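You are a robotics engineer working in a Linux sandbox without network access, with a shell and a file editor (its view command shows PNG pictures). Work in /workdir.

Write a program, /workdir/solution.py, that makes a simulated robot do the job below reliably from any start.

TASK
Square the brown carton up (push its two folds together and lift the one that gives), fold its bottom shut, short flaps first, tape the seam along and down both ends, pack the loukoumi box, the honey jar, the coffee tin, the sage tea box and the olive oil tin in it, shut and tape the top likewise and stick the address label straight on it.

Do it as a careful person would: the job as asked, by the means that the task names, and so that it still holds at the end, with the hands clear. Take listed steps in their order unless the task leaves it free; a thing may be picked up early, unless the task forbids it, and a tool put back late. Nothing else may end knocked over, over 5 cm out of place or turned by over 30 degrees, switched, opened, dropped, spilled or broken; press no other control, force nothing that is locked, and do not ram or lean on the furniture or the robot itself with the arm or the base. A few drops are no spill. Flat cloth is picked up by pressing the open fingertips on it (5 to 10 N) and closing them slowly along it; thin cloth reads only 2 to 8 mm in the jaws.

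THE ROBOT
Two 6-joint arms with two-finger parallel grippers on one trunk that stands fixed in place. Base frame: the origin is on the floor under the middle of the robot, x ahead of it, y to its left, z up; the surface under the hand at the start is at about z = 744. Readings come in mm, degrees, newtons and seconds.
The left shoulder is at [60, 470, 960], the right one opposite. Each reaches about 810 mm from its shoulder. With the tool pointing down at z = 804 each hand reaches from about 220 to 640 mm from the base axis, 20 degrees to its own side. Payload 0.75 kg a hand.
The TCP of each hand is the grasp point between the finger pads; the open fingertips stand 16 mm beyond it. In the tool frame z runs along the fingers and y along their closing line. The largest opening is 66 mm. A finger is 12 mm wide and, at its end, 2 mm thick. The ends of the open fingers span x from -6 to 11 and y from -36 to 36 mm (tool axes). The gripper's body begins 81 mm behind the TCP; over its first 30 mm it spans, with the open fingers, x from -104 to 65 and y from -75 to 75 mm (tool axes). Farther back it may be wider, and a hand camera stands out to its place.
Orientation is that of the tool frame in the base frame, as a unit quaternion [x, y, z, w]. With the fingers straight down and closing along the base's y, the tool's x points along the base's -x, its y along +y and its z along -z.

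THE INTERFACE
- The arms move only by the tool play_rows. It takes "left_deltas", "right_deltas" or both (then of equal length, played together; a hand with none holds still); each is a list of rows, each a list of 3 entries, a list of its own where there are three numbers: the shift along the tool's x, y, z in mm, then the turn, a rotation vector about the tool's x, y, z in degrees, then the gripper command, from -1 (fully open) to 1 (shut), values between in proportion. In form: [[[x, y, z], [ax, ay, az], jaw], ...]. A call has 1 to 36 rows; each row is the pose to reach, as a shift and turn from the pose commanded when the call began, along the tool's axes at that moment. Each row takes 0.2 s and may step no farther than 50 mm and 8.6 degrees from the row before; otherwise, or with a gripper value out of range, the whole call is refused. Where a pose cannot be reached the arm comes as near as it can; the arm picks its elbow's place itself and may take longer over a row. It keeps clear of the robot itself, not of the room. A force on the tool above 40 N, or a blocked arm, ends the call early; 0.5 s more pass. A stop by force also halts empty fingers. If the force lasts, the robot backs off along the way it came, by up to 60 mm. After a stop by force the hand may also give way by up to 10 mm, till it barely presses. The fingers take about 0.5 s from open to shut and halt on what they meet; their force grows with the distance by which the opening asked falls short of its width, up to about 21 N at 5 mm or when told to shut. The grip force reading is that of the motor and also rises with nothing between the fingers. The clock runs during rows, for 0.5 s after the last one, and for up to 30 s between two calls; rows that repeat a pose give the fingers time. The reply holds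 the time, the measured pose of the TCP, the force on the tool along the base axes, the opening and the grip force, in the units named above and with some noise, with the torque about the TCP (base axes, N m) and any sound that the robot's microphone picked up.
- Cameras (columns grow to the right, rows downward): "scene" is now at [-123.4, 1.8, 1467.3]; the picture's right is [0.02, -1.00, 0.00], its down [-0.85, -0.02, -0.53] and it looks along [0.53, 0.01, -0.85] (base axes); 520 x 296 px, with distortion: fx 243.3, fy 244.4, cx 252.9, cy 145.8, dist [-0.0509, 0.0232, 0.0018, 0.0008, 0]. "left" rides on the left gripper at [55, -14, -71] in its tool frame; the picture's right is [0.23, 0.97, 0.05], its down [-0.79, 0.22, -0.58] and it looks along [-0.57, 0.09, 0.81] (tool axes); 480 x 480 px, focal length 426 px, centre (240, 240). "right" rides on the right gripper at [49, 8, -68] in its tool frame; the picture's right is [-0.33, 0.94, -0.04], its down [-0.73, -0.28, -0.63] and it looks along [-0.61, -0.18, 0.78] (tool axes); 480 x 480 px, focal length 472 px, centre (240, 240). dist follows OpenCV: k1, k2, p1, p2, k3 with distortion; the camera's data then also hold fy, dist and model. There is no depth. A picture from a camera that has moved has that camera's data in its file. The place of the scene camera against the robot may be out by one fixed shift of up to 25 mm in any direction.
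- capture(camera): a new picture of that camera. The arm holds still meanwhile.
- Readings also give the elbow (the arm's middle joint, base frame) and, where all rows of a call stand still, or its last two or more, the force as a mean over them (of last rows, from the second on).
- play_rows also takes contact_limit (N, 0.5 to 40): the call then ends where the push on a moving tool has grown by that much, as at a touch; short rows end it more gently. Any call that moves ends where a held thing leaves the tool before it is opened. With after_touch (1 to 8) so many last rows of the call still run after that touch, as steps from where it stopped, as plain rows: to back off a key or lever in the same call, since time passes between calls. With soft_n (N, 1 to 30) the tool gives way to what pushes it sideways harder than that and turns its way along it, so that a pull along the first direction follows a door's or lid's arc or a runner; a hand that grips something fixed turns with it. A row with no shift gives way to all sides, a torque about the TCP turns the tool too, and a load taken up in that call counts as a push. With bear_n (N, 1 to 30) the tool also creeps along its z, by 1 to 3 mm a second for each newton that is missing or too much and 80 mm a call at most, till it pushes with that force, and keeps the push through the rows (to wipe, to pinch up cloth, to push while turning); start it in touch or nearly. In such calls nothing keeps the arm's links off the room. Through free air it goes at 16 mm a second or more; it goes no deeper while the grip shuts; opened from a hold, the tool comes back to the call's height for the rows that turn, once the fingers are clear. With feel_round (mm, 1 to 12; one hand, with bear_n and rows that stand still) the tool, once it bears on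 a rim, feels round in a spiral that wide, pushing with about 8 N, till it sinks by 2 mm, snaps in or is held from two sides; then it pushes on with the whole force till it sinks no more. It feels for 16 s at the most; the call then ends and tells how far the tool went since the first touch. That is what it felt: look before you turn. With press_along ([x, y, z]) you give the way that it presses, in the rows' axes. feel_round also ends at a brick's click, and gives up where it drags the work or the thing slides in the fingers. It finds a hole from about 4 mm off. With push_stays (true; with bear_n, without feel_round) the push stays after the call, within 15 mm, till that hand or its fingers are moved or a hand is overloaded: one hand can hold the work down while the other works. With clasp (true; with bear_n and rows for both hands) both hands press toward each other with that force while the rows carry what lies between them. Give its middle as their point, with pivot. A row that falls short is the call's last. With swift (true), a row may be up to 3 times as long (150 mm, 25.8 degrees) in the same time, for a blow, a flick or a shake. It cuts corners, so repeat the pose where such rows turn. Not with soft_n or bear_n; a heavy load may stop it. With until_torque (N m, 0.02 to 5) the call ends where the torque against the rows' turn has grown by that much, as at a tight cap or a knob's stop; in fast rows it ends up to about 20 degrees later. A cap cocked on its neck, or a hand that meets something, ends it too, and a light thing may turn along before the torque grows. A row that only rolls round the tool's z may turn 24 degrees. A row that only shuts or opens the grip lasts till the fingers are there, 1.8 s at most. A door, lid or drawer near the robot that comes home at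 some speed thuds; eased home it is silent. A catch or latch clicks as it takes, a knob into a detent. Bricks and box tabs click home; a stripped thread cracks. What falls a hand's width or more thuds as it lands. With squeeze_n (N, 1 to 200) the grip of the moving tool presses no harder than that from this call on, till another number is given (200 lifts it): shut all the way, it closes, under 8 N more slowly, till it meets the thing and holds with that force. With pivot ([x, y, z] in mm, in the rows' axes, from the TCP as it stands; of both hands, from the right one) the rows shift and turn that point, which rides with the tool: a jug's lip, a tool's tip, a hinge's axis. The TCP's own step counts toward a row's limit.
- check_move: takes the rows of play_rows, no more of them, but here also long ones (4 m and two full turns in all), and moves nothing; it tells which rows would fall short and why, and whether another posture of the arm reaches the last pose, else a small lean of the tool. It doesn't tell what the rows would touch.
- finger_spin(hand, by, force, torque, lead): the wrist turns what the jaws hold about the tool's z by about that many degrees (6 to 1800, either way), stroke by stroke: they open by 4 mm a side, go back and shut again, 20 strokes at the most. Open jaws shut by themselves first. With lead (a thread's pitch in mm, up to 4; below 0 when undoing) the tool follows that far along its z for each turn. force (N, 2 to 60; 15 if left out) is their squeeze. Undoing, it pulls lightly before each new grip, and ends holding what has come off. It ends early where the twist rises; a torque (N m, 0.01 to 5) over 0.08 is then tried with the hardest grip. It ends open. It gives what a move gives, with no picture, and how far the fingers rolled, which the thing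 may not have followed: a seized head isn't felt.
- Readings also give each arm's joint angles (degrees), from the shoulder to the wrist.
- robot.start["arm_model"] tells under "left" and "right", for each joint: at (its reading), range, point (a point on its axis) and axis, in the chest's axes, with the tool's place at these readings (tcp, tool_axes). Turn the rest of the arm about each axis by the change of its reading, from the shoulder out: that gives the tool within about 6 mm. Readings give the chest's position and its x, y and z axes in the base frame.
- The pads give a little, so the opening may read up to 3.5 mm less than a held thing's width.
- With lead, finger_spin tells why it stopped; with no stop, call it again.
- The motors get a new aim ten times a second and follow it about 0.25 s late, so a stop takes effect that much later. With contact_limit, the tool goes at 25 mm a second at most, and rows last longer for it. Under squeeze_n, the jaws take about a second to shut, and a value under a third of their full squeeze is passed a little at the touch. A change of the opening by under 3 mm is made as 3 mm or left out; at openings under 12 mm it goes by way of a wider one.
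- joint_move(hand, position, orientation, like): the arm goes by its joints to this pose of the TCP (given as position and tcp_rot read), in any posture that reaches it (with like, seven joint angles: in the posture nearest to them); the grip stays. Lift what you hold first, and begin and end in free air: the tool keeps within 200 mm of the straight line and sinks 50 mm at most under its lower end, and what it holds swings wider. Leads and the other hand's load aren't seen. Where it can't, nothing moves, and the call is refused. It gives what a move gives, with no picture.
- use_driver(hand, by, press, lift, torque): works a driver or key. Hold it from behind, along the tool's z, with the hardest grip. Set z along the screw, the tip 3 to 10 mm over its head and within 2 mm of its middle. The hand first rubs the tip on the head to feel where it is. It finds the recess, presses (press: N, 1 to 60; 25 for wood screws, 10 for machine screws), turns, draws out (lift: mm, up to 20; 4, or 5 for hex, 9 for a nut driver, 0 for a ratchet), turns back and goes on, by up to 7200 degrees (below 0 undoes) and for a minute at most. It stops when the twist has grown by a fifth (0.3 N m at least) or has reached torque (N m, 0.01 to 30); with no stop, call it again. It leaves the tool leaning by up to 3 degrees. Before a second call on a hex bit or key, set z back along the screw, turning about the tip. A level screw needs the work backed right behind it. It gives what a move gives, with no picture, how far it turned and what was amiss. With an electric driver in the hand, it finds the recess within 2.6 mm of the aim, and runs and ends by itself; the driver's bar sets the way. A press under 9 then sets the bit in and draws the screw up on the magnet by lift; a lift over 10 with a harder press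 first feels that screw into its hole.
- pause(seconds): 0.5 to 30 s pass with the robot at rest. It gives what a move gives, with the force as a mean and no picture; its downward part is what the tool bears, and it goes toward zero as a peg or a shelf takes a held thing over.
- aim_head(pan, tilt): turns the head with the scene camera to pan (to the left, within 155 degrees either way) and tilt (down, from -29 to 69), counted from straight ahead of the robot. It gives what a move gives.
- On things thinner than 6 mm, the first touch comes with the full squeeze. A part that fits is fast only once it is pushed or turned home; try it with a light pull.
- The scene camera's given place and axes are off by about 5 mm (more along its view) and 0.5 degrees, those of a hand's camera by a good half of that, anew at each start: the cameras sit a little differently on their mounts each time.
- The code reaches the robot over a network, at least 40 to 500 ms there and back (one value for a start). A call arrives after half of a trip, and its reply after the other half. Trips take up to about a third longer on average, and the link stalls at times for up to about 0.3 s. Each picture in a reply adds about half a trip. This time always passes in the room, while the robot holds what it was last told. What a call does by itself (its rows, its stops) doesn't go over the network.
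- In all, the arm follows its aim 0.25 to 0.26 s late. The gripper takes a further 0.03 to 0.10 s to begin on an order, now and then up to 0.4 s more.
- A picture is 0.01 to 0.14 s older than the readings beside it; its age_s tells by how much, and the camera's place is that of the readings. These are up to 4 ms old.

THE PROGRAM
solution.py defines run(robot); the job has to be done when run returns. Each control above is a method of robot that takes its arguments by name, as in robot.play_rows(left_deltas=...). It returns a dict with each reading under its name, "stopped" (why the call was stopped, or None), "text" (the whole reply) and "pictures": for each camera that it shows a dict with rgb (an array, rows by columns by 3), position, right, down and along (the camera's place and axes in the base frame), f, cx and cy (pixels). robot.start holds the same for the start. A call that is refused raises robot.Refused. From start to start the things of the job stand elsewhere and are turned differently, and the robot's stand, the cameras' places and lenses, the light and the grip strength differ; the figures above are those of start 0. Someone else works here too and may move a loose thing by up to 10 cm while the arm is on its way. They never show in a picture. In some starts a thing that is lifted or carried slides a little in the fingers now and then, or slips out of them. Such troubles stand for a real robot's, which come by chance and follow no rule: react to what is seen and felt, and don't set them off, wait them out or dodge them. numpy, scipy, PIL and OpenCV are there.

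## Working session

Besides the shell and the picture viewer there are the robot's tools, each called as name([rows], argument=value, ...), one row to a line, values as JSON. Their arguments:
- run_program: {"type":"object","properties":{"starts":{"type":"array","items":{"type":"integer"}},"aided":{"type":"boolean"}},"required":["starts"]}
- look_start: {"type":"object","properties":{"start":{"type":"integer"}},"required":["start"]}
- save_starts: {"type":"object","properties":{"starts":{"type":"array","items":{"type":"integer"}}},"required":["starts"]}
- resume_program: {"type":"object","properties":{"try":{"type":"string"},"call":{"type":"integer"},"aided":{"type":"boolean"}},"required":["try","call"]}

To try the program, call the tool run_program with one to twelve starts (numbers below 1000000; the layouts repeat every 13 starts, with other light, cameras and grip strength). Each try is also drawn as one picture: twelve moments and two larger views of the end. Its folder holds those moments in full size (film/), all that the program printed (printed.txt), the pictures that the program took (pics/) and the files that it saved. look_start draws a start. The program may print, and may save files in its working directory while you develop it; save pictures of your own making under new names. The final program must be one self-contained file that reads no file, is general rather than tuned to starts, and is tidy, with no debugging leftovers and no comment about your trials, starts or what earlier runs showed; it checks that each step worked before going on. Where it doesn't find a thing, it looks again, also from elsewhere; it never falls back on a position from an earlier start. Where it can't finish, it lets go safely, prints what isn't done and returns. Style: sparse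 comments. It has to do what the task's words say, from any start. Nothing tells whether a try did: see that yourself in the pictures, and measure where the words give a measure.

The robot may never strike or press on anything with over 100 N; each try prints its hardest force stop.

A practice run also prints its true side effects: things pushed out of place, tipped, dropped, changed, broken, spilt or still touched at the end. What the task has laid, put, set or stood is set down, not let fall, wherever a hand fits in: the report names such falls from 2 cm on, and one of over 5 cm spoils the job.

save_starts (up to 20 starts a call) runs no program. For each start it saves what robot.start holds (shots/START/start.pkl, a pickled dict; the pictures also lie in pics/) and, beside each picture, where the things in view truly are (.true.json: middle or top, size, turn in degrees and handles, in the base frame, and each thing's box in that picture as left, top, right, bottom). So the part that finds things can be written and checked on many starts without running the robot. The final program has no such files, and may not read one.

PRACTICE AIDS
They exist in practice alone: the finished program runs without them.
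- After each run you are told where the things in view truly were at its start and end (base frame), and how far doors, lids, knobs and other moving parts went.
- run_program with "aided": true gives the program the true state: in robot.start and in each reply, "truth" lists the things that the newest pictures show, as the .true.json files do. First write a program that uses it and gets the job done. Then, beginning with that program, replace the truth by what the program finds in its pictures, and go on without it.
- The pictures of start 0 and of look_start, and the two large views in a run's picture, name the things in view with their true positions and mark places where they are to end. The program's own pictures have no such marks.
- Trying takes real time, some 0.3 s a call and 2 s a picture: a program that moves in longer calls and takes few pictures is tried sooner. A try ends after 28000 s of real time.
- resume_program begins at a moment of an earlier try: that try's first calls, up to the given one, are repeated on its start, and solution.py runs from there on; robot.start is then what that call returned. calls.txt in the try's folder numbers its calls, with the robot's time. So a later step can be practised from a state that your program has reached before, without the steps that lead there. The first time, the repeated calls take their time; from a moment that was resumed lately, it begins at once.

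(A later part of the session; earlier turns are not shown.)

```bash
cd /workdir && cat src/sight.py src/dev.py
```

```text
# ---------------------------------------------------------------- looking

# Postures from which the hands see the table with their joints spread widely.
SURVEY = {"left": [(-11, -29, 129, 15, 68, -82), (2, 7, 119, 52, 76, -38), (-6, 1, 123, -103, -26, -7),
                   (37, 40, 75, -88, -20, -14), (57, -41, 154, -65, 44, -9), (44, 5, 96, -39, 48, -19),
                   (53, 0, 93, -41, 81, -78), (49, 7, 119, 8, -20, -158), (69, 53, 45, -49, 97, -160),
                   (74, 40, 69, -91, 80, -22), (64, 32, 73, -10, 58, 75), (15, 1, 93, 44, 82, 77)],
          "right": [(-41, 10, 128, 45, 94, -19), (3, -6, 115, -26, 56, -117), (30, 34, 55, 7, 65, -114),
                    (69, 51, 48, -64, 101, -157), (52, -8, 97, -40, 86, -74), (48, 7, 134, -62, 80, 30),
                    (37, 6, 89, 9, 50, 66), (29, -4, 142, -82, -48, 158), (-15, 1, 130, 78, 48, 135),
                    (8, -10, 102, 46, 82, 78), (-31, -1, 118, 61, 67, 33), (-18, 12, 103, 74, 87, 3)]}


def clear_of_arms(view, arms):
    """The pixels that the robot and what it holds do not cover."""
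    mask = np.zeros(view.free.shape, np.uint8)
    for arm in arms:
        centres, radii, _ = arm_balls(arm, arm.true_q, arm.width)
        depth = (centres - view.p) @ view.R[:, 2]
        sizes = (radii + (5 if view.hand == arm.name else 13)) * view.focal[0] / np.maximum(depth, 1)
        for u, size in zip(view.project(centres)[depth > radii + 8], sizes[depth > radii + 8]):
            cv2.circle(mask, tuple(u.round().astype(int).tolist()), int(size) + 1, 1, -1)
    if not view.hand:
        cv2.fillPoly(mask, [view.project([(x, y * side, 830) for x, side in ((155, 1), (-20, -1))
                                          for y in range(-700, 701, 100)]).round().astype(np.int32)], 1)
    return mask == 0


class Sight(Planner):
    def __init__(self, robot):
        super().__init__(robot)
        self.cameras = self.carton = self.gun = self.label = None
        self.blue, self.things, self.moved, self.clutter = {}, {}, set(), np.zeros((0, 2))
        self.sights, self.guesses = [], []

    def look(self, arm=None):
        view = super().look(arm)
        if self.cameras:
            self.cameras.place([view])
            view.tones = tones(view.rgb) - self.blue[view.hand]
        view.free = clear_of_arms(view, self.arms)
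        return view

    def tour(self):
        self.table = 744.0
        self.room = {"low": [Box((500, 0, 770), np.eye(3), (900, 2400, 160))],
                     "far": [Box((850, 0, 880), np.eye(3), (420, 2400, 270))]}
        for arm in self.arms:
            self.park(arm, jaw=OPEN)
        self.call("aim_head", pan=-9, tilt=50)
        views = []
        for arm in self.arms:
            for q in SURVEY[arm.name]:
                self.travel(arm, vec(*q))
                views.append(self.look(arm))
            self.park(arm)
        return views + [self.look()]

    def survey(self):
        views = self.tour()
        found = adjust(views[:-1], feature_tracks(views[:-1]))
        expect(found, "the hand cameras show too little to calibrate the arms")
        self.cameras = Cameras(*found[:2])
        self.take_stock(views)
        for arm in self.arms:
            arm.trim = self.cameras.x[self.cameras.columns(arm.name)]
            self.jump(arm, arm.aim.p, arm.aim.R, arm.solve(arm.aim.p, arm.aim.R, arm.aim_q))

    def take_stock(self, views):
        """Finds the table's colour and all things, and trues the cameras on them."""
        middle = grid(range(330, 720, 8), range(-620, 380, 8), [self.table])
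        for hand in ("left", "right", None):
            seen = np.vstack([pick(tones(v.rgb) * v.free[..., None], v.project(middle)) for v in views if v.hand == hand])
            seen = seen[seen[:, 2] > 4.3]
            cool = seen[:, 1] - seen[:, 0]
            self.blue[hand] = np.median(seen[cool > np.percentile(cool, 80) - 0.12], 0)
        for v in views:
            v.tones = tones(v.rgb) - self.blue[v.hand]
        flat = find(carton_model(Carton((400, -150, self.table + BOARD), turn_z(-90), 2.7), 0.1, height=10), views[::2],
                    range(-160, 200, 20), range(-140, 160, 20), range(-40, 41, 8), reaches=(35, 25, 18, 12, 8, 5))
        fit([flat], views, (30, 20, 12, 8), self.cameras)
        expect(flat.match > 0.3, "the carton is not to be seen")
        self.table = flat.carton(flat.x).p[2] - BOARD
        rest = without(views, flat.shape(flat.x))
        models = [self.search(name, rest) for name in (GUN, LABEL, *GOODS)]
        models = [m for m in models if m.match > 0.35]
        fit([flat, *models], views, (8, 5, 4, 3), self.cameras)
        self.carton = flat.carton(flat.x)
        self.table = self.carton.p[2] - BOARD
        leaflet = find(leaflet_model(self.table), rest, range(560, 1060, 20), range(-500, 200, 20), range(-24, 25, 12),
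                       reaches=(80, 60, 45, 30, 18, 12, 8))
        R = turn_z(leaflet.x[2]) @ turn_y(29)
        self.room = {"leaflet": [Box(vec(*leaflet.x[:2], self.table) + R @ vec(60, 0, 151), R, (140, 450, 320))]}
        for m in models:
            self.note(m.thing(m.x))
        self.map_table(views)
        return flat, leaflet, models  # DEV

    def search(self, name, views):
        """Looks for a thing wherever such a thing may be."""
        size = {GUN: (307, 125, 58), LABEL: (76, 114, 0.2)}.get(name) or GOODS[name][0]
        size = self.things[name].size if name in self.things else size
        model = thing_model(Thing(name, (0, 0, self.table + (75.5 if name == LABEL else size[2] / 2)), 0, size),
                            0.001 if name in self.things else 0.06)
        if name == GUN:
            return find(model, views, range(230, 780, 16), range(-780, -330, 16), range(-84, 109, 12), range(-60, 61, 20))
        if name == LABEL:
            return find(model, views, range(350, 800, 10), range(-120, 400, 10), range(-135, -44, 15))
        return find(model, views, range(200, 800, 8), range(-260, 520, 8), spins=range(0, 180, 180 if size[0] == size[1] else 30))

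    def note(self, thing):
        R = turn_z(thing.yaw)
        self.things[thing.name], self.room[thing.name] = thing, [thing.box()]
        if thing.name == GUN:
            self.room[GUN] = [Box(thing.p + R @ vec(*at, 0), R, size) for at, size in GUN_BLOCKS]
        if thing.name == LABEL:
            self.room["feeder"] = [Box(thing.p + R @ vec(0, 25.5, -38.5), R, (120, 118, 74))]
        return thing

    def map_table(self, views):
        """Notes the places at which there is no table, or something unknown on it."""
        xs, ys = range(100, 1000, 10), range(-1000, 800, 10)
        places = grid(xs, ys, [self.table])
        seen = np.array([pick(v.free, v.project(places)) * (1 if v.hand else 2) for v in views])
        blue = np.array([pick(painted(v, ("table",)), v.project(places)) for v in views])
        bare = ((seen * blue).sum(0) > 0.4 * seen.sum(0) + 0.1).reshape(len(xs), -1).astype(np.uint8)
        _, parts, stats, _ = cv2.connectedComponentsWithStats(cv2.morphologyEx(bare, cv2.MORPH_OPEN, np.ones((4, 4))))
        large = 1 + np.flatnonzero(stats[1:, 4] > 0.25 * stats[1:, 4].max())
        top = cv2.fillConvexPoly(0 * bare, cv2.convexHull(cv2.findNonZero(np.isin(parts, large).astype(np.uint8))), 1)
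        known = (distance(places, self.obstacles() + self.carton.boxes()) < 60).reshape(bare.shape)
        strange = cv2.morphologyEx(((bare == 0) & ~known).astype(np.uint8), cv2.MORPH_OPEN, np.ones((3, 3)))
        self.clutter = places[((top == 0) | (strange > 0)).ravel(), :2]

    def table_at(self, p):
        return np.linalg.norm(self.clutter - p[:2], axis=1).min() - 5

    def room_at(self, p):
        return min(self.table_at(p), distance(p, self.obstacles()))

    def glance(self, target, radius):
        """Pictures from the head and from each hand that faces the target."""
        views = [self.look()]
        for arm in self.arms:
            to = (target - arm.p) @ arm.R - arm.mount[0]
            if unit(to) @ arm.mount[1][:, 2] > cosd(24 + np.degrees(np.arctan2(radius, norm(to)))):
                views.append(self.look(arm))
        return views

    def others(self, name=None):
        """The shapes of what stands on the table, but for one thing."""
        models = [thing_model(thing) for key, thing in self.things.items() if key != name and key in self.room]
        return [part for m in models for part in m.shape(m.x)]

    def see_carton(self, opening=1.5):
        c = self.carton
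        flaps = [0.1 if c.flaps[wall, HEAD] > 89.5 else 0.6 + abs(c.flaps[wall, HEAD]) / 12 for wall in range(4)]
        model, views = carton_model(c, opening, flaps), without(self.glance(c.middle, 110), self.others())
        best = copy(model)
        fit([best], views, (26, 20, 14, 10, 7, 5, 3))
        if best.match < 0.6:
            span = range(-140, 141, 14)
            best = max(best, find(model, views, span, span, range(-30, 31, 10)), key=lambda m: m.match)
        expect(best.match > 0.45, "the carton is not as expected")
        self.carton, self.sights, self.guesses = best.carton(best.x), views, []
        return self.carton

    def carton_states(self):
        """The states that the carton may be in once it is let go."""
        states = [c for c in (self.carton, *self.guesses) if c]
        for c in states[:1]:
            if not c.lying:
                states += [c.folded(*flaps) for flaps in ((0, 50, 0), (0, 86, 52), (52, 86, 52))]
            elif c.stand > 100:
                states += [c.but(opening=2.7), c.but(opening=33), c.but({(LEFT, HEAD): 36}, 81)]
        return states

    def find_carton(self):
        """After a mishap: which of the states that the carton may be in it is in, and where."""
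        found = []
        at, boxes = vec(*self.carton.middle[:2], self.table + 60), [Box((450, -170, self.table), np.eye(3), (440, 500, 540))]
        hands = [self.look(self.face(arm, at + vec(-70, 250 * arm.side, 330), at, boxes)) for arm in self.arms]
        for arm in self.arms:
            self.park(arm, boxes)
        views, span = without([self.look(), *hands], self.others()), range(-140, 141, 14)
        for c in self.carton_states():
            flaps = [0.1 if c.opening < 10 or min(c.flaps[w, HEAD] for w in range(4)) > 89.5 else 8] * 4
            model = find(carton_model(c, 0.1 + 4 * (c.opening > 10), flaps), views, span, span, range(-40, 41, 10))
            found.append((model.match, model.carton(model.x)))
        match, carton = max(found, key=lambda f: f[0])
        expect(match > 0.45, "the carton is not as expected")
        self.carton, self.guesses = carton, []

    def check_carton(self):
        """Makes sure that nobody has moved the carton, and keeps track of the other things."""
        c, view = self.carton, self.look()
        model = carton_model(c, 0.5, [0.1 + abs(c.flaps[wall, HEAD]) / 20 for wall in range(4)])
        fit([model], without([view], self.others()), (20, 14, 10, 7, 5))
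        self.debug("still", 100 * model.match, model.tries, model.x[:3])  # DEV
        expect(model.match > 0.3 and norm(model.x[:3] * [1, 1, 2]) < 10 or model.tries < 40, "the carton has moved")
        views = without([view], carton_parts(c))
        for name in self.things.keys() & self.room.keys():
            if not self.in_place(name, views):
                model = self.search(name, without(views, self.others(name)))
                self.debug("lost", name, 100 * model.match, model.x[:3], self.things[name].p)  # DEV
                if model.match > 0.5 and 10 < norm(model.x[:2] - self.things[name].p[:2]) < 130:
                    self.moved.add(self.note(model.thing(model.x)).name)

    def contrast(self, patch, around, weights):
        """How much a patch of the carton (in its axes) stood out in the latest pictures."""
        c, found = self.carton, [0]
        for v in self.sights:
            pixels = [v.project(c.middle + points @ c.R.T) for points in (patch, around)]
            normal = c.R @ (np.sign(patch[0]) * (np.ptp(patch, axis=0) == 0))
            seen = [pick(v.tones @ weights, u)[pick(v.free, u) > 0.99] for u in pixels]
            if unit(v.p - c.middle - c.R @ patch[0]) @ normal > 0.25 and all(len(s) > 0.4 * len(u) for s, u in zip(seen, pixels)):
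                found.append(np.median(seen[0]) - np.median(seen[1]))
        return max(found)

    def see_thing(self, name):
        """Where the thing is now; if it has been moved, the hands have a closer look."""
        if name in self.things.keys() - self.moved and self.in_place(name, without([self.look()], carton_parts(self.carton))):
            return self.note(self.things[name])
        self.moved.discard(name)
        return self.seek(name)

    def in_place(self, name, views):
        """False only where the pictures show that it is not."""
        model = thing_model(self.things[name])
        fit([model], views, (12, 8, 5))
        return model.match > 0.35 and norm((model.x - model.mean)[:2]) < 6 or model.tries < 14

    def check_thing(self, name):
        views = without(self.glance(self.things[name].p, 0), carton_parts(self.carton))
        expect(self.in_place(name, views), f"the {name} has moved")

    def seek(self, name):
        boxes, views = self.carton.boxes() + [Box((500, 0, self.table), np.eye(3), (900, 2000, 160))], []
        self.room.pop(name, None)
        for arm in self.arms:
            self.park(arm, self.carton.boxes(), OPEN)
        views.append(self.look())
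        for sight in ([], [(400, 250), (600, 200)], [(400, -100), (600, -100), (450, -550)]):
            for x, y in sight:
                at = vec(x, y, self.table)
                views.append(self.look(self.face(self.left if y > 0 else self.right, at + vec(-90, 0, 380), at, boxes)))
            model = self.search(name, without(views, carton_parts(self.carton) + self.others(name)))
            if model.match > 0.25:
                at = model.thing(model.x).p
                arm = self.left if at[1] > 0 else self.right
                for side in (-40, 40):
                    eye = at + 130 * turn_z(heading(shoulder(arm.name) - at) + side)[:, 0] + 240 * Z
                    views.append(self.look(self.face(arm, eye, at, boxes)))
                self.park(arm, boxes)
                model = self.search(name, without(views, carton_parts(self.carton)))
                if model.match > 0.4:
                    return self.note(model.thing(model.x))
        raise Trouble(f"the {name} is not to be seen")

    def confirm(self, arm, thing, slack=12):
        """By how much the thing lies off its noted place, as the hand above it sees it."""
        model = thing_model(thing)
        model.spread[:3] = 6
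        fit([model], without([self.look(arm)], carton_parts(self.carton)), (14, 10, 6, 4, 3))
        seen = self.things[thing.name] = model.thing(model.x)
        expect(model.match > 0.3 or model.tries < 15, f"the {thing.name} is no longer there")
        expect(norm(seen.p - thing.p) < slack and abs(seen.yaw - thing.yaw) < slack, f"the {thing.name} has moved")
        return seen.p - thing.p

    def see_gun(self):
        """How the gun hangs in the jaws."""
        arm, (p, R) = self.right, self.gun

        def hang(x):
            return turn_y(x[2]) @ p + vec(x[0], 0, x[1]), turn_y(x[2]) @ R

        def shape(x):
            p, R = hang(x)
            return gun_parts(arm.p + arm.R @ p, arm.R @ R)

        model, arm.held = Model(shape, [0, 0, 0], [4, 4, 6], "orange", "red"), []
        fit([model], self.glance(model.points(model.x).mean(0), 60), (26, 20, 14, 10, 7, 5, 3))
        expect(model.match > 0.12 and arm.width > 15, "the tape gun is not in the hand as expected")
        self.hang_gun(*hang(model.x))

    def hang_gun(self, p, R):
        self.gun, self.right.held = (p, R), [(*(p + R @ ball[:3]), ball[3]) for ball in GUN_BALLS]


import pickle, json, os, time, traceback, glob
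np.set_printoptions(precision=1, suppress=True, linewidth=190)
LOG = open("log.txt", "w")
REC, VIEWS, TRUTH, STATES, SEEN = [], [], {}, {}, []
DEV = dict(n=0, moved=0, off=None, t0=time.time())
DRY = os.getcwd().startswith("/tmp/dry")
def log(*a): print(*a, file=LOG, flush=True)
def ff(a): return " ".join("%.0f" % k for k in np.atleast_1d(a)).replace("-0", "0")
_call, _look, _check = Rig.call, Sight.look, Rig.check
def dev_call(self, name, **kw):
    DEV["n"] += 1
    r = _call(self, name, **kw)
    for t in r.get("truth", []) if name == "capture" else []:
        TRUTH[t["name"]] = dict(t, n=DEV["n"])
    if name != "capture":
        DEV["moved"] = DEV["n"]
        REC.append(dict(n=DEV["n"], f=name, kw=kw, r={k: v for k, v in r.items() if k not in ("truth", "text")}))
        if r.get("stopped") or r.get("heard"): log(DEV["n"], "  !!", r.get("stopped") or "", r.get("heard") or "")
    return r
def dev_check(self, reply, arms):
    for a in arms:
        log(DEV["n"], a.name[0], "p", a.p.round(), "e", a.p - a.aim.p, logm(a.R @ a.aim.R.T), "q", a.q.round(), "F", a.force.round(), "w", a.width)
        REC[-1][a.name] = dict(q=a.q, true_q=a.true_q, aim_q=a.aim_q, sent=a.sent, p=a.p, R=a.R, aim=(a.aim.p, a.aim.R, a.aim.push), trail=a.trail)
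    _check(self, reply, arms)
def fresh(): return {k: t for k, t in TRUTH.items() if t["n"] >= DEV["moved"]}
def dev_look(self, arm=None):
    v = _look(self, arm)
    v.n, v.truth = DEV["n"], fresh()
    VIEWS.append(dict(vars(v), tones=None, maps={}))
    log(DEV["n"], "pic", arm.name if arm else "scene")
    return v
Rig.call, Sight.look, Rig.check = dev_call, dev_look, dev_check
NAMES = dict(front=FRONT, right=RIGHT, back=BACK, left=LEFT)
def true_carton(guess, truth=None):
    pts, flaps, opening = {}, {}, None
    for k, t in (truth or fresh()).items():
        w = k.split()
        if w[1:2] != ["carton"] or w[-1] == "inside": continue
        key = FRONT if len(w) == 2 else NAMES[w[2]] if w[3] == "wall" else (NAMES[w[2]], HEAD if w[3] == "bottom" else FOOT)
        pts[key] = mine(t["centre"])
        if isinstance(key, tuple): flaps[key] = t["now"]
        elif key: opening = 180 - t["now"] if key == BACK else t["now"]
    if len(pts) < 3 or opening is None: return None
    B = Carton(np.zeros(3), np.eye(3), opening).but(flaps).boards()
    m, w = np.array([B[k].p for k in pts]), np.array(list(pts.values()))
    R = Rotation.align_vectors(w - w.mean(0), m - m.mean(0))[0].as_matrix()
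    c = Carton(w.mean(0) - R @ m.mean(0), R, opening, {k: flaps.get(k, np.nan) for k in guess.flaps})
    return max([c, c.half_turned(), c.upended(), c.upended().half_turned()], key=lambda k: np.trace(k.R.T @ guess.R))
def mine(p):
    return vec(*p) if DEV["off"] is None else DEV["off"][0] @ p + DEV["off"][1]
def tell(c):
    if c is None: return "-"
    return f"({ff(c.middle)}) y{c.yaw:.0f} t{np.degrees(np.arccos(min(1, abs(c.R[2]).max()))):.0f} o{c.opening:.0f} H[{ff([c.flaps[w,HEAD] for w in range(4)])}]"
def diff(c, t):
    if t is None: return ""
    return f"({ff(c.middle - t.middle)}) y{c.yaw - t.yaw:.1f} o{c.opening - t.opening:.0f} H[{ff([c.flaps[w,HEAD] - t.flaps[w,HEAD] for w in range(4)])}]"
_fit = fit
def fit(models, *a, **k):
    _fit(models, *a, **k); DEV["match"] = DEV.get("match", []) + ["%.2f/%d" % (models[0].match, models[0].tries)]
def state(g): return pickle.dumps(({k: v for k, v in vars(g).items() if k != "robot"} | dict(sights=[]), DEV["off"]))
def real(g): return not isinstance(g, Rehearsal)
def wrapped(cls, name, after=None, keep=False):
    old = getattr(cls, name)
    def new(g, *a, **k):
        if not real(g): return old(g, *a, **k)
        n = DEV["n"]
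        if keep:
            STATES.setdefault(n, state(g)); log(f"== {n} {name} {' '.join(x if isinstance(x, str) else ff(x) for x in a if isinstance(x, (str, int, float, np.ndarray)))} {time.time() - DEV['t0']:.0f}s")
        else: SEEN.append((name, n, state(g), pickle.dumps(a))); DEV["match"] = []
        r = None
        try:
            r = old(g, *a, **k); return r
        except Trouble as e:
            DEV.get("last") is e or log(DEV["n"], "  TROUBLE", name, e); DEV["last"] = e; raise
        finally:
            if after: after(g, r, *a)
    setattr(cls, name, new)
def ms(): m = DEV["match"]; return " ".join(m[:1] + sorted(m[1:])[-1:])
def after_survey(g, r):
    k = [k for k in g.things if k in TRUTH]
    if len(k) > 2:
        m, w = np.array([TRUTH[n]["centre"] for n in k]), np.array([g.things[n].p for n in k])
        R = turn_z(logm(Rotation.align_vectors((w - w.mean(0)) * [1, 1, 0], (m - m.mean(0)) * [1, 1, 0])[0].as_matrix())[2])
        DEV["off"] = R, w.mean(0) - R @ m.mean(0); log("   found", len(k), "off", ff((w - m).mean(0)), "worst", ff(np.abs(w - m @ R.T - DEV["off"][1]).max(0)), "C", diff(g.carton, true_carton(g.carton, TRUTH)))
def after_carton(g, r, *a): log("   C", DEV["n"], tell(g.carton), ms(), "err", diff(g.carton, true_carton(g.carton)))
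def after_thing(g, r, name):
    t = fresh().get(name); log("   T", DEV["n"], name, r and ff(r.p), ms(), t and r and "err " + ff(r.p - mine(t["centre"])) + " tilt %s" % t["tilt"])
def after_confirm(g, r, arm, th, *a):
    t = fresh().get(th.name); log("   conf", DEV["n"], r is not None and ff(r), ms(), t and "true " + ff(mine(t["centre"]) - th.p))
def true_roller(g):
    t = fresh().get(GUN)
    if not t: return None
    R = g.right; c, h = R.R.T @ (mine(t['centre']) - R.p), R.R.T @ (mine(t['handles'][0]) - R.p)
    u = unit((c - h) * [1, 0, 1]); G = np.column_stack([u, Y, np.cross(u, Y)])
    return h - G @ vec(-96, -16.5, 29) + G @ ROLLER
def after_gun(g, r):
    t = true_roller(g); log("   G", DEV["n"], ff(g.gun[0] + g.gun[1] @ ROLLER), ms(), t is not None and "true " + ff(t))
def spy(g):
    if DRY or not TRUTH or not SPY: return
    g.look(); k = true_carton(g.carton); s = tell(k); t = fresh().get(GUN)
    if g.gun and k and t:
        cc, h = mine(t['centre']), mine(t['handles'][0]); a, n = k.R[:, 0], k.R[:, 2]
        r = rot(n, -18.3) @ unit(cc - h) * 236.5 + h - k.middle - 64.5 * Z; u = rot(n, -10) @ unit(cc - h)
        s += ' roller s %.0f z %.0f o %.0f lean %.0f' % (r @ a, r[2], r @ n, np.degrees(np.arctan2(-u @ a, -u[2])))
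    elif k: s += " tips " + " | ".join(ff((a.tip - k.middle) @ k.R) for a in g.arms)
    log("   spy", DEV["n"], s, "F", ff(g.left.force), "|", ff(g.right.force))
def inside(g, *a):
    c = true_carton(g.carton) or g.carton
    log("   in", *[f"{k[:3]}({ff(((mine(t['centre']) - c.middle) @ c.R)[[0, 2]])}) y{wrap(t['yaw'] - c.yaw, 180):.0f} t{t['tilt']:.0f} z{t['foot_top_z'][0] - g.table:.0f}" for k, t in fresh().items() if k in GOODS and norm(t["centre"] - c.middle) < 150])
Job.spy, SPY, Job.debug = spy, True, lambda g, *a: real(g) and log("   dbg", *[x if isinstance(x, str) else ff(x) for x in a])
if DRY:
    expect = lambda h, w: h or w.startswith(("missed", "the ")) or (_ for _ in ()).throw(Trouble(w))
    for k in ("see_carton", "see_thing", "see_gun", "confirm", "check_carton", "check_thing"): setattr(Sight, k, getattr(Rehearsal, k))
    Taping.check_strip = Rehearsal.check_strip; Labelling.see_label = Rehearsal.see_label; Sight.find_carton = Rehearsal.see_carton
    Sight.survey = lambda g: (vars(g).update(pickle.load(open(f"/workdir/cal/g{os.environ['ST']}.pkl", "rb"))), [g.park(a) for a in g.arms])
else:
    for k, f in dict(see_carton=after_carton, find_carton=after_carton, see_thing=after_thing, confirm=after_confirm, see_gun=after_gun).items(): wrapped(Sight, k, f)
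for k, f in dict(survey=after_survey, drag=None, unfold=None, lock=None, stand_up=None, lay_over=None, slide=None, pack=inside, bring_near=None, make_room=inside, hold_square=None,
                 fold_flaps=None, square_up=None, at_best_spot=None, shut=None, tape_other_end=None, fill=None, address=None, lay_strip=None, take_label=None, lay_label=None, seek=None, let_go=None).items(): wrapped(Job, k, f, True)
_choose, _travel = Planner.choose, Planner.travel
def dev_choose(self, arm, options, *a, **k):
    w, q = _choose(self, arm, options, *a, **k); z = w[-1].R[:, 2]
    if real(self): DEV[tuple(q[0])] = ("   chose", arm.name[0], options.index(w), "of", len(options), "score %.1f gap %.1f" % self.rating, "tilt %.0f toward %.0f" % (np.degrees(np.arccos(min(1, -z[2]))), heading(z)), q[-1].round())
    return w, q
def dev_travel(self, arm, goal, *a, **k):
    if tuple(goal) in DEV: log(*DEV.pop(tuple(goal)))
    _travel(self, arm, goal, *a, **k)
Planner.choose, Planner.travel = dev_choose, dev_travel
_play = Rig.play
def dev_play(self, rows, options):
    n = DEV.get("slow")
    if not n or sys._getframe(1).f_code.co_name == "travel": return _play(self, rows, options)
    for k in range(0, len(next(iter(rows.values()))) - 1, n):
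        _play(self, {a: r[k:k + n + 1] for a, r in rows.items()}, options); spy(self)
        for a in DEV.get("cams", ""): self.look(self.left if a == "l" else self.right)
Rig.play = dev_play
import sys, types
for _k in (Arm, Way, Box, Carton, Thing, Cameras):
    _k.__module__ = "off"; setattr(sys.modules.setdefault("off", types.ModuleType("off")), _k.__name__, _k)
def restore(robot, run, call):
    d = glob.glob(f"/workdir/runs/{run}")[0]; g = Job.__new__(Job)
    STATES.update({k: v for k, v in pickle.load(open(d + "/states.pkl", "rb")).items() if k <= call})
    v, DEV["off"] = pickle.loads(STATES[call]); vars(g).update(v, robot=robot); DEV["n"] = DEV["moved"] = call
    for a in g.arms:
        if DRY: robot.put(a.name, *a.sent, np.insert(a.q, 2, 0).tolist())
        else: a.read(robot.start)
    TRUTH["x"] = dict(n=-1)
    return g
print = lambda *a, _p=print, **k: _p(*a, **k) if k else log(DEV["n"], "  PRINT", *a)
def run(robot):
    try:
        g = main(robot)
        STATES[DEV["n"]] = state(g); log(f"== {DEV['n']} end {time.time() - DEV['t0']:.0f}s")
    except Exception:
        e = traceback.format_exc().split("\n"); log("FAIL " + " > ".join(k for k in (l.split(" in ")[-1] for l in e if l.startswith("  File")) if k not in "run main <lambda> new at_best_spot dev_play dev_check move_both <genexpr> dev_choose dev_travel".split()), e[-2])
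    for k, v in dict(rec=REC, views=VIEWS, states=STATES, seen=SEEN).items(): pickle.dump(v, open(k + ".pkl", "wb"))
```

```bash
cd /workdir && cat src/turn.py src/pack.py
```

```text
# ---------------------------------------------------------------- moving the carton

FACING = -92.0


class Handling(Squaring):
    def stand_up(self, spot):
        """Takes the lying carton by its upper flap and stands it on its foot."""
        c, arm = self.carton, self.right
        start, goal = c.middle, vec(*spot[:2], self.table + c.stand - 1)

        def turn(t):
            return turn_z(t * wrap(FACING - c.yaw)) @ rot(c.R[:, 0], -90 * t)

        def carried(w, t, high=True):
            at = start + t * (goal - start)
            return Way((vec(*at[:2], self.table + 170) if high else at) + turn(t) @ (w.p - start), turn(t) @ w.R)

        def hold(s, slant, flip, dip=0):
            crease, along, way, out = c.flap(BACK, HEAD, -dip)
            return tip_at(crease + s * along + 45 * way, frame(rot(out, slant) @ -way, y=flip * out))

        options, costs = [], []
        for s, slant, flip, dip in product((0, 25, -25), range(-10, 61, 10), (1, -1), (0, 12, 24)):
            w, first = hold(s, slant, flip), back(hold(s, slant, flip, dip), 0, 15 - 0.9 * dip)
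            down, clear = carried(w, 1, False), (55 + 10 * sind(slant)) / cosd(slant)
            options.append([back(first, clear, 85), back(first, clear), back(first, 20), hold(s, slant, flip, dip),
                            *[carried(w, t) for t in np.linspace(dip / 90, 1, 7)], down, back(down, 75)])
            costs.append(0.05 * abs(s) + 0.03 * abs(slant - 25) + 0.1 * dip)
        self.park(self.left, c.boxes())
        ways = self.approach(arm, options, [c.boxes()] * 2 + [[]] * 11, OPEN, costs=np.array(costs), room=8)
        self.check_carton()
        self.move(arm, *ways[:3], step=12)
        self.jaws(arm, SHUT, 4)
        self.carton, self.guesses = c.moved(goal + Z, turn(1)), [c]
        self.move(arm, *ways[3:-2], step=14, turn=4)
        self.move(arm, ways[-2], step=7)
        self.see_carton(4)

    def let_go_of_flap(self):
        self.jaws(self.right, jaw_for(40))
        self.move(self.right, back(self.right.aim, 75))
        self.see_carton()

    def lay_over(self):
        """Clasps the end walls with the fingertips and lays the carton on its side, its foot toward the robot."""
        c = self.carton
        a, n, turn = c.R[:, 0], c.R[:, 2], rot(c.R[:, 0], -90)
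        steps = [(0, 40, 145, 0), (0, 12, 131.5, 0), (0, 0, 131.5, 0), (0, 0, 131.5, 11),
                 *[(t, 0, 172, 11) for t in np.linspace(0, 1, 5)], (1, 0, 83, 11), (1, 0, 84, 0), (1, 40, 110, 0)]

        def way(arm, roll, t, out, height, push):
            inward, M = -c.wall(LEFT if arm is self.left else RIGHT)[2], rot(a, -90 * t)
            R = rot(np.cross(Z, inward), 5) @ M @ leaning(90, heading(inward), roll)
            at = vec(*c.middle[:2], self.table + height) + M @ (-(124 + out) * inward - 48 * n + 18 * Z)
            return Way(at - R @ vec(2, 0, TIP), R, jaw_for(24), push * M @ inward)

        paths = {arm: self.approach(arm, [[way(arm, roll, *s) for s in steps] for roll in range(0, 360, 15)],
                                    [c.boxes()] + [[]] * (len(steps) - 1), jaw_for(24)) for arm in self.arms}
        self.check_carton()
        self.carton, self.guesses = c.moved(vec(*c.middle[:2], self.table + 84), turn).upended(), [c]
        self.move_both(paths, step=8, turn=5)
        self.see_carton()

    def plan_slide(self, hold, shift, by):
        """Paths on which the open hands clasp the carton by opposite walls or corners and move it."""
        c, plans, merit = self.carton, {}, 0.15 * abs(by) + 3 * len(hold)
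        steps = [(0, 35, 65, 0), (0, 25, 0, 0), (0, 0, 0, 0), (0, 0, 0, 7), *[(t, 0, 0, 7) for t in np.linspace(0, 1, 5)],
                 (1, 0, 0, 7), (1, 0, 0, 0), (1, 25, 0, 0), (1, 35, 65, 0)]
        slants = ((0, 0), (0, 40), (-10, 20), (10, 20), (-22, 0), (22, 0)) if len(hold) == 2 else ((0, 0),)
        leans = [(tilt, roll, *slant) for tilt, roll, slant in product((3, 14, 25, 40, 55, 68), (0, 180), slants)]
        costs = np.array([0.1 * abs(skew) + 0.06 * follow for _, _, skew, follow in leans])
        stages = [c.moved(c.middle + t * shift, turn_z(t * by)) for t, *_ in steps]
        for arm, walls in zip(self.arms, (hold, [(wall + 2) % 4 for wall in hold])):
            outward = sum(c.wall(wall)[2] for wall in walls)
            edge = sum(c.wall(wall)[0] - c.middle for wall in walls) + BOARD * outward

            def way(tilt, roll, skew, follow, t, out, up, push):
                M, skew = turn_z(t * by), skew + np.clip(by, -follow, follow) * (0.5 - t)
                inward, out = M @ unit(-outward), out + 6 * cosd(tilt) + max(0, 0.6 * (19 - tilt))
                at = c.middle + t * shift + M @ edge + 33 * (len(hold) - 1) * turn_z(-skew) @ inward - out * inward
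                return tip_at(at + (up + 22 - 0.3 * tilt) * Z, leaning(tilt, heading(inward) + skew, roll), OPEN,
                              -push * M @ unit(edge))

            boxes = [stage.boxes(*walls, *product(walls, (HEAD, FOOT)), depth=65) for stage in stages]
            plans[arm] = self.choose(arm, [[way(*lean, *s) for s in steps] for lean in leans], boxes, 66, costs,
                                     room=8, mate=False)
            merit += self.rating[0]
        return merit, by, plans

    def slide(self, spot, by):
        """Moves the carton to the spot and turns it by as much of the angle as the hands can in one go."""
        c, found = self.carton, []
        shift = vec(*(spot - c.middle)[:2], 0)
        holds = [[wall, (wall + 1) % 4][:n] for wall in range(4) for n in (1, 2)]
        for turn, hold in product(np.sign(by) * np.arange(min(abs(by), 90), min(abs(by), 10) - 0.1, -10), holds):
            askew = wrap(heading(sum(c.wall(wall)[2] for wall in hold)) + turn / 2 - 112)
            if abs(askew) + abs(turn) / 2 < 30 + 20 * len(hold):
                with suppress(Trouble):
                    found.append(self.plan_slide(hold, shift, turn))
        expect(found, "no way to move the carton")
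        _, turn, plans = max(found, key=lambda f: f[0] + 3 * (f[1] == by))
        paths = self.start_both(plans, c.boxes(), OPEN)
        self.check_carton()
        self.carton, self.guesses = c.moved(c.middle + shift, turn_z(turn)), [c]
        self.move_both(paths, step=12)
        self.see_carton()

    def place(self, spot, slack=12):
        """Brings the standing carton to the spot, its front wall toward the robot."""
        for _ in range(9 + int(self.leeway)):
            by = wrap(FACING - self.carton.yaw - 60) + 60
            if abs(by) < 2 + slack / 6 and norm((spot - self.carton.middle)[:2]) < slack:
                return
            self.slide(spot, by)
        raise Trouble("the carton does not get to its place")


# ---------------------------------------------------------------- packing

# Where each thing goes in the carton (along, across), and the heading and tilt with which the hand fits in.
LAYOUT = {"loukoumi box": (20, 10, 124, 19), "honey jar": (-72, -39, 230, 33), "coffee tin": (8, -40, 232, 32),
          "sage tea box": (25, 36, 90, 27), "olive oil tin": (-57, 37, 123, 27)}


def grip(thing, tilt, toward):
    """The way down to a grip near the thing's top."""
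    way = Way(thing.p + (thing.size[2] / 2 - 5 - 0.0022 * tilt ** 2) * Z, leaning(tilt, toward))
    return [back(way, 0, 75), back(way, 0, 35), way]


def carrying(thing, there, tilt, start, turn, height):
    """The path that takes a thing there, with its foot at this height between."""
    take, put = grip(thing, tilt, start), grip(there, tilt, start + turn)
    a, b = take[-1].p, put[-1].p
    level = a[2] + height - thing.p[2] + thing.size[2] / 2
    over = [Way(vec(*(a + t * (b - a))[:2], level), leaning(tilt, start + t * turn)) for t in np.linspace(0, 1, 7)]
    return take + over + put


class Packing(Handling):
    def carry(self, arm, thing, plan, width, gape, release):
        (ways, q), boxes = plan, self.carton.boxes() + [thing.box()]
        self.park(self.other(arm), boxes)
        self.travel(arm, q[0], boxes, jaw_for(gape))
        self.check_carton()
        off = self.confirm(arm, thing)
        ways = [Way(w.p + off, w.R) for w in ways[:4]] + ways[4:]
        self.move(arm, ways[1], step=10, free=True)
        self.move(arm, ways[2], step=10)
        self.grasp(arm, thing.name, width, 8, 10 if "box" in thing.name else 200)
        try:
            self.move(arm, *ways[3:-3], step=20, free=True)
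            self.move(arm, ways[-3], step=12, free=True)
            self.move(arm, *ways[-2:], step=9)
            expect(arm.width > width - 9, f"the {thing.name} has slipped out")
            expect(arm.p[2] < arm.aim.p[2] + 14, f"the {thing.name} does not go down")
        except Trouble:
            if arm.width > width - 9:
                k = min(range(3, len(ways) - 3), key=lambda k: norm(ways[k].p - arm.p))
                self.move(arm, *ways[k:1:-1], step=12)
            raise
        self.jaws(arm, jaw_for(release), squeeze_n=200)
        self.move(arm, ways[-2], ways[-3], ways[-4], step=14)

    def berth(self, thing):
        """The thing at its place in the carton, and the hand's heading and tilt there."""
        c, (s, n, toward, tilt) = self.carton, LAYOUT[thing.name]
        changes = grid((-4, 0, 4), (-8, -4, 0, 4, 8), (-8, -4, 0, 4, 8))
        floor = vec(*c.middle[:2], self.table + 6 + thing.size[2] / 2)
        kinds = [(thing.at(floor + c.R @ vec(s, 0, n + a), 0), c.yaw + toward + b, tilt + d) for a, b, d in changes]
        options = [[back(grip(there, tilt, toward)[2], 0, up) for up in range(160, -1, -32)] for there, toward, tilt in kinds]
        ways, _ = self.choose(self.right, options, c.boxes(), min(66, thing.size[1] + 20), np.abs(changes) @ [0.4, 0.1, 0.1],
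                              room=8, least=-4, mate=False)
        return kinds[options.index(ways)]

    def plan_packing(self, thing, there, toward, tilt):
        options = [carrying(thing, there, tilt, start, (toward - start) % 360 - around, self.table + 205)
                   for start in thing.yaw + np.arange(0, 360, 20 if thing.round else 180) for around in (0, 360)]
        return self.choose(self.right, options, [self.carton.boxes()] * 9 + [[]] * 4, 66, mate=False, room=8, least=3)

    def handovers(self, thing, berth):
        """Free places within both hands' reach from which the right hand can pack this thing."""
        spots, places = [], []
        for x, y in product(range(240, 560, 25), range(-150, 180, 25)):
            p = vec(x, y, thing.p[2] - 1)
            room = min(self.room_at(p), distance(p, self.carton.boxes()) - 45) - thing.size[0] / 2
            if room > 8:
                spots.append((max(norm(p - shoulder(hand)) for hand in SIDE) - 2 * min(room, 45), *p))
        for (cost, *p), yaw in product(sorted(spots)[:40], range(0, 180, 180 if thing.round else 20)):
            with suppress(Trouble):
                self.plan_packing(thing.at(p, yaw), *berth)
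                places.append((thing.at(p, yaw), 0.03 * cost - self.rating[0]))
            if len(places) > (8 if thing.round else 30):
                break
        return places

    def draw_out(self, thing):
        """Takes a hemmed-in thing by one end and draws it along the table into the open."""
        arm, boxes, box = self.left, self.carton.boxes(), thing.box()
        rim = box.p + (grid((-1, -.5, 0, .5, 1), (-1, 0, 1), [0]) * box.half) @ box.R.T
        rim, u = np.vstack([rim, rim + 50 * Z]), box.R[:, 0]

        def room(shift):
            gaps = [distance(rim + t * shift, self.obstacles() + boxes).min() for t in np.linspace(0, 1, 6)]
            return min(gaps[-1], self.table_at(box.p + shift) - 30) * (min(gaps) >= min(gaps[0] - 1, 8))

        shift = max((far * turn_z(a)[:, 0] for a in range(0, 360, 15) for far in (20, 35, 50)), key=room)
        kinds, options = grid((0, 15, 30, 45), (0, 180), (-.7, -.4, .4, .7), (0, -12, 12)), []
        for tilt, turn, end, lean in kinds:
            way = grip(thing, tilt, thing.yaw + turn)[2]
            options.append([Way(way.p + end * box.half[0] * u + t * shift + up * Z, rot(u, lean) @ way.R)
                            for t, up in ((0, 75), (0, 50), (0, 25), (0, 0), (1, 2), (1, 75))])
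        ways, q = self.choose(arm, options, boxes, 66, np.abs(kinds) @ [0.02, 0, 3, 0.25], room=8, least=-4, mate=False)
        self.park(self.right, boxes)
        self.travel(arm, q[0], boxes + [box], OPEN)
        self.check_thing(thing.name)
        self.move(arm, ways[2], step=10, free=True)
        self.move(arm, ways[3], step=8)
        self.grasp(arm, thing.name, thing.size[1], 8, 6)
        self.move(arm, ways[4], step=6)
        self.jaws(arm, OPEN, squeeze_n=200)
        self.move(arm, ways[5])
        self.things[thing.name] = thing.at(thing.p + shift, thing.yaw)
        self.confirm(arm, self.things[thing.name], 99)
        self.park(arm, boxes + [self.things[thing.name].box()])

    def bring_near(self, thing, berth):
        boxes, places, plans = self.carton.boxes(), self.handovers(thing, berth), []
        expect(places, f"no place from which to pack the {thing.name}")
        sides = [0] if thing.round or thing.size[0] > 60 else [0, 90]
        for arm, tilt, side, play in product(self.arms, (12, 28, 42, 56, 70), sides, (26, 11)):
            width = thing.size[0 if side else 1]
            gape = min(width + play, 66)
            skews = [0] if thing.round or gape < width + 20 else [0, -20, 20]
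            starts = list(product(thing.yaw + side + np.arange(0, 360, 15 if thing.round else 180), skews))
            ends = [(there, there.yaw + side + k, cost) for there, cost in places
                    for k in range(0, 360, 30 if thing.round else 180)]
            with suppress(Trouble):
                takes = [grip(thing, tilt, start + skew) for start, skew in starts]
                costs = np.array([0.4 * abs(skew) for _, skew in starts])
                start = sum(starts[takes.index(self.choose(arm, takes, boxes, gape, costs, 10, 1, False)[0])])
                merit = self.rating[0] - 0.1 * tilt + 0.3 * (gape - width)
                if all(merit > plan[0] for plan in plans):
                    paths = [carrying(thing, there, tilt, start, wrap(end - start), self.table + 100) for there, end, _ in ends]
                    plan = self.choose(arm, paths, boxes, gape, np.array([e[2] for e in ends]), 10, 1, False)
                    plans.append((merit + self.rating[0], arm, plan, ends[paths.index(plan[0])][0], width, gape))
        if not plans:
            expect(not thing.round, f"no way to fetch the {thing.name}")
            return self.draw_out(thing)
        _, arm, plan, there, width, gape = max(plans, key=lambda p: p[0])
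        self.carry(arm, thing, plan, width, gape, gape)
        self.note(there.at(there.p + Z, there.yaw))
        self.park(self.left, boxes)

    def pack(self, name):
        for _ in range(4):
            thing = self.see_thing(name)
            del self.room[name]
            berth, plan = self.berth(thing), None
            with suppress(Trouble):
                plan = self.plan_packing(thing, *berth)
            if plan:
                return self.carry(self.right, thing, plan, thing.size[1], 66, thing.size[1] + 12)
            self.bring_near(thing, berth)
        raise Trouble(f"no way to pack the {name}")

    def make_room(self):
        """Pushes the loukoumi box to the right end wall."""
        c, arm = self.carton, self.right

        def way(s, n, z, toward, tilt):
            at = vec(*(c.middle + s * c.R[:, 0] + n * c.R[:, 2])[:2], self.table + z)
            return tip_at(at, leaning(tilt, c.yaw + toward))

        ways = [way(-35, 2, 215, 30, 4), way(-35, 2, 26, 30, 4), way(-8, 2, 26, 25, 6), way(25, 0, 26, 5, 10),
                way(66, 0, 26, 0, 26), way(35, 0, 30, 0, 20), way(30, 0, 215, 0, 20)]
        self.move(arm, *self.approach(arm, [ways], c.boxes(), jaw_for(50), least=-5), step=9)
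```

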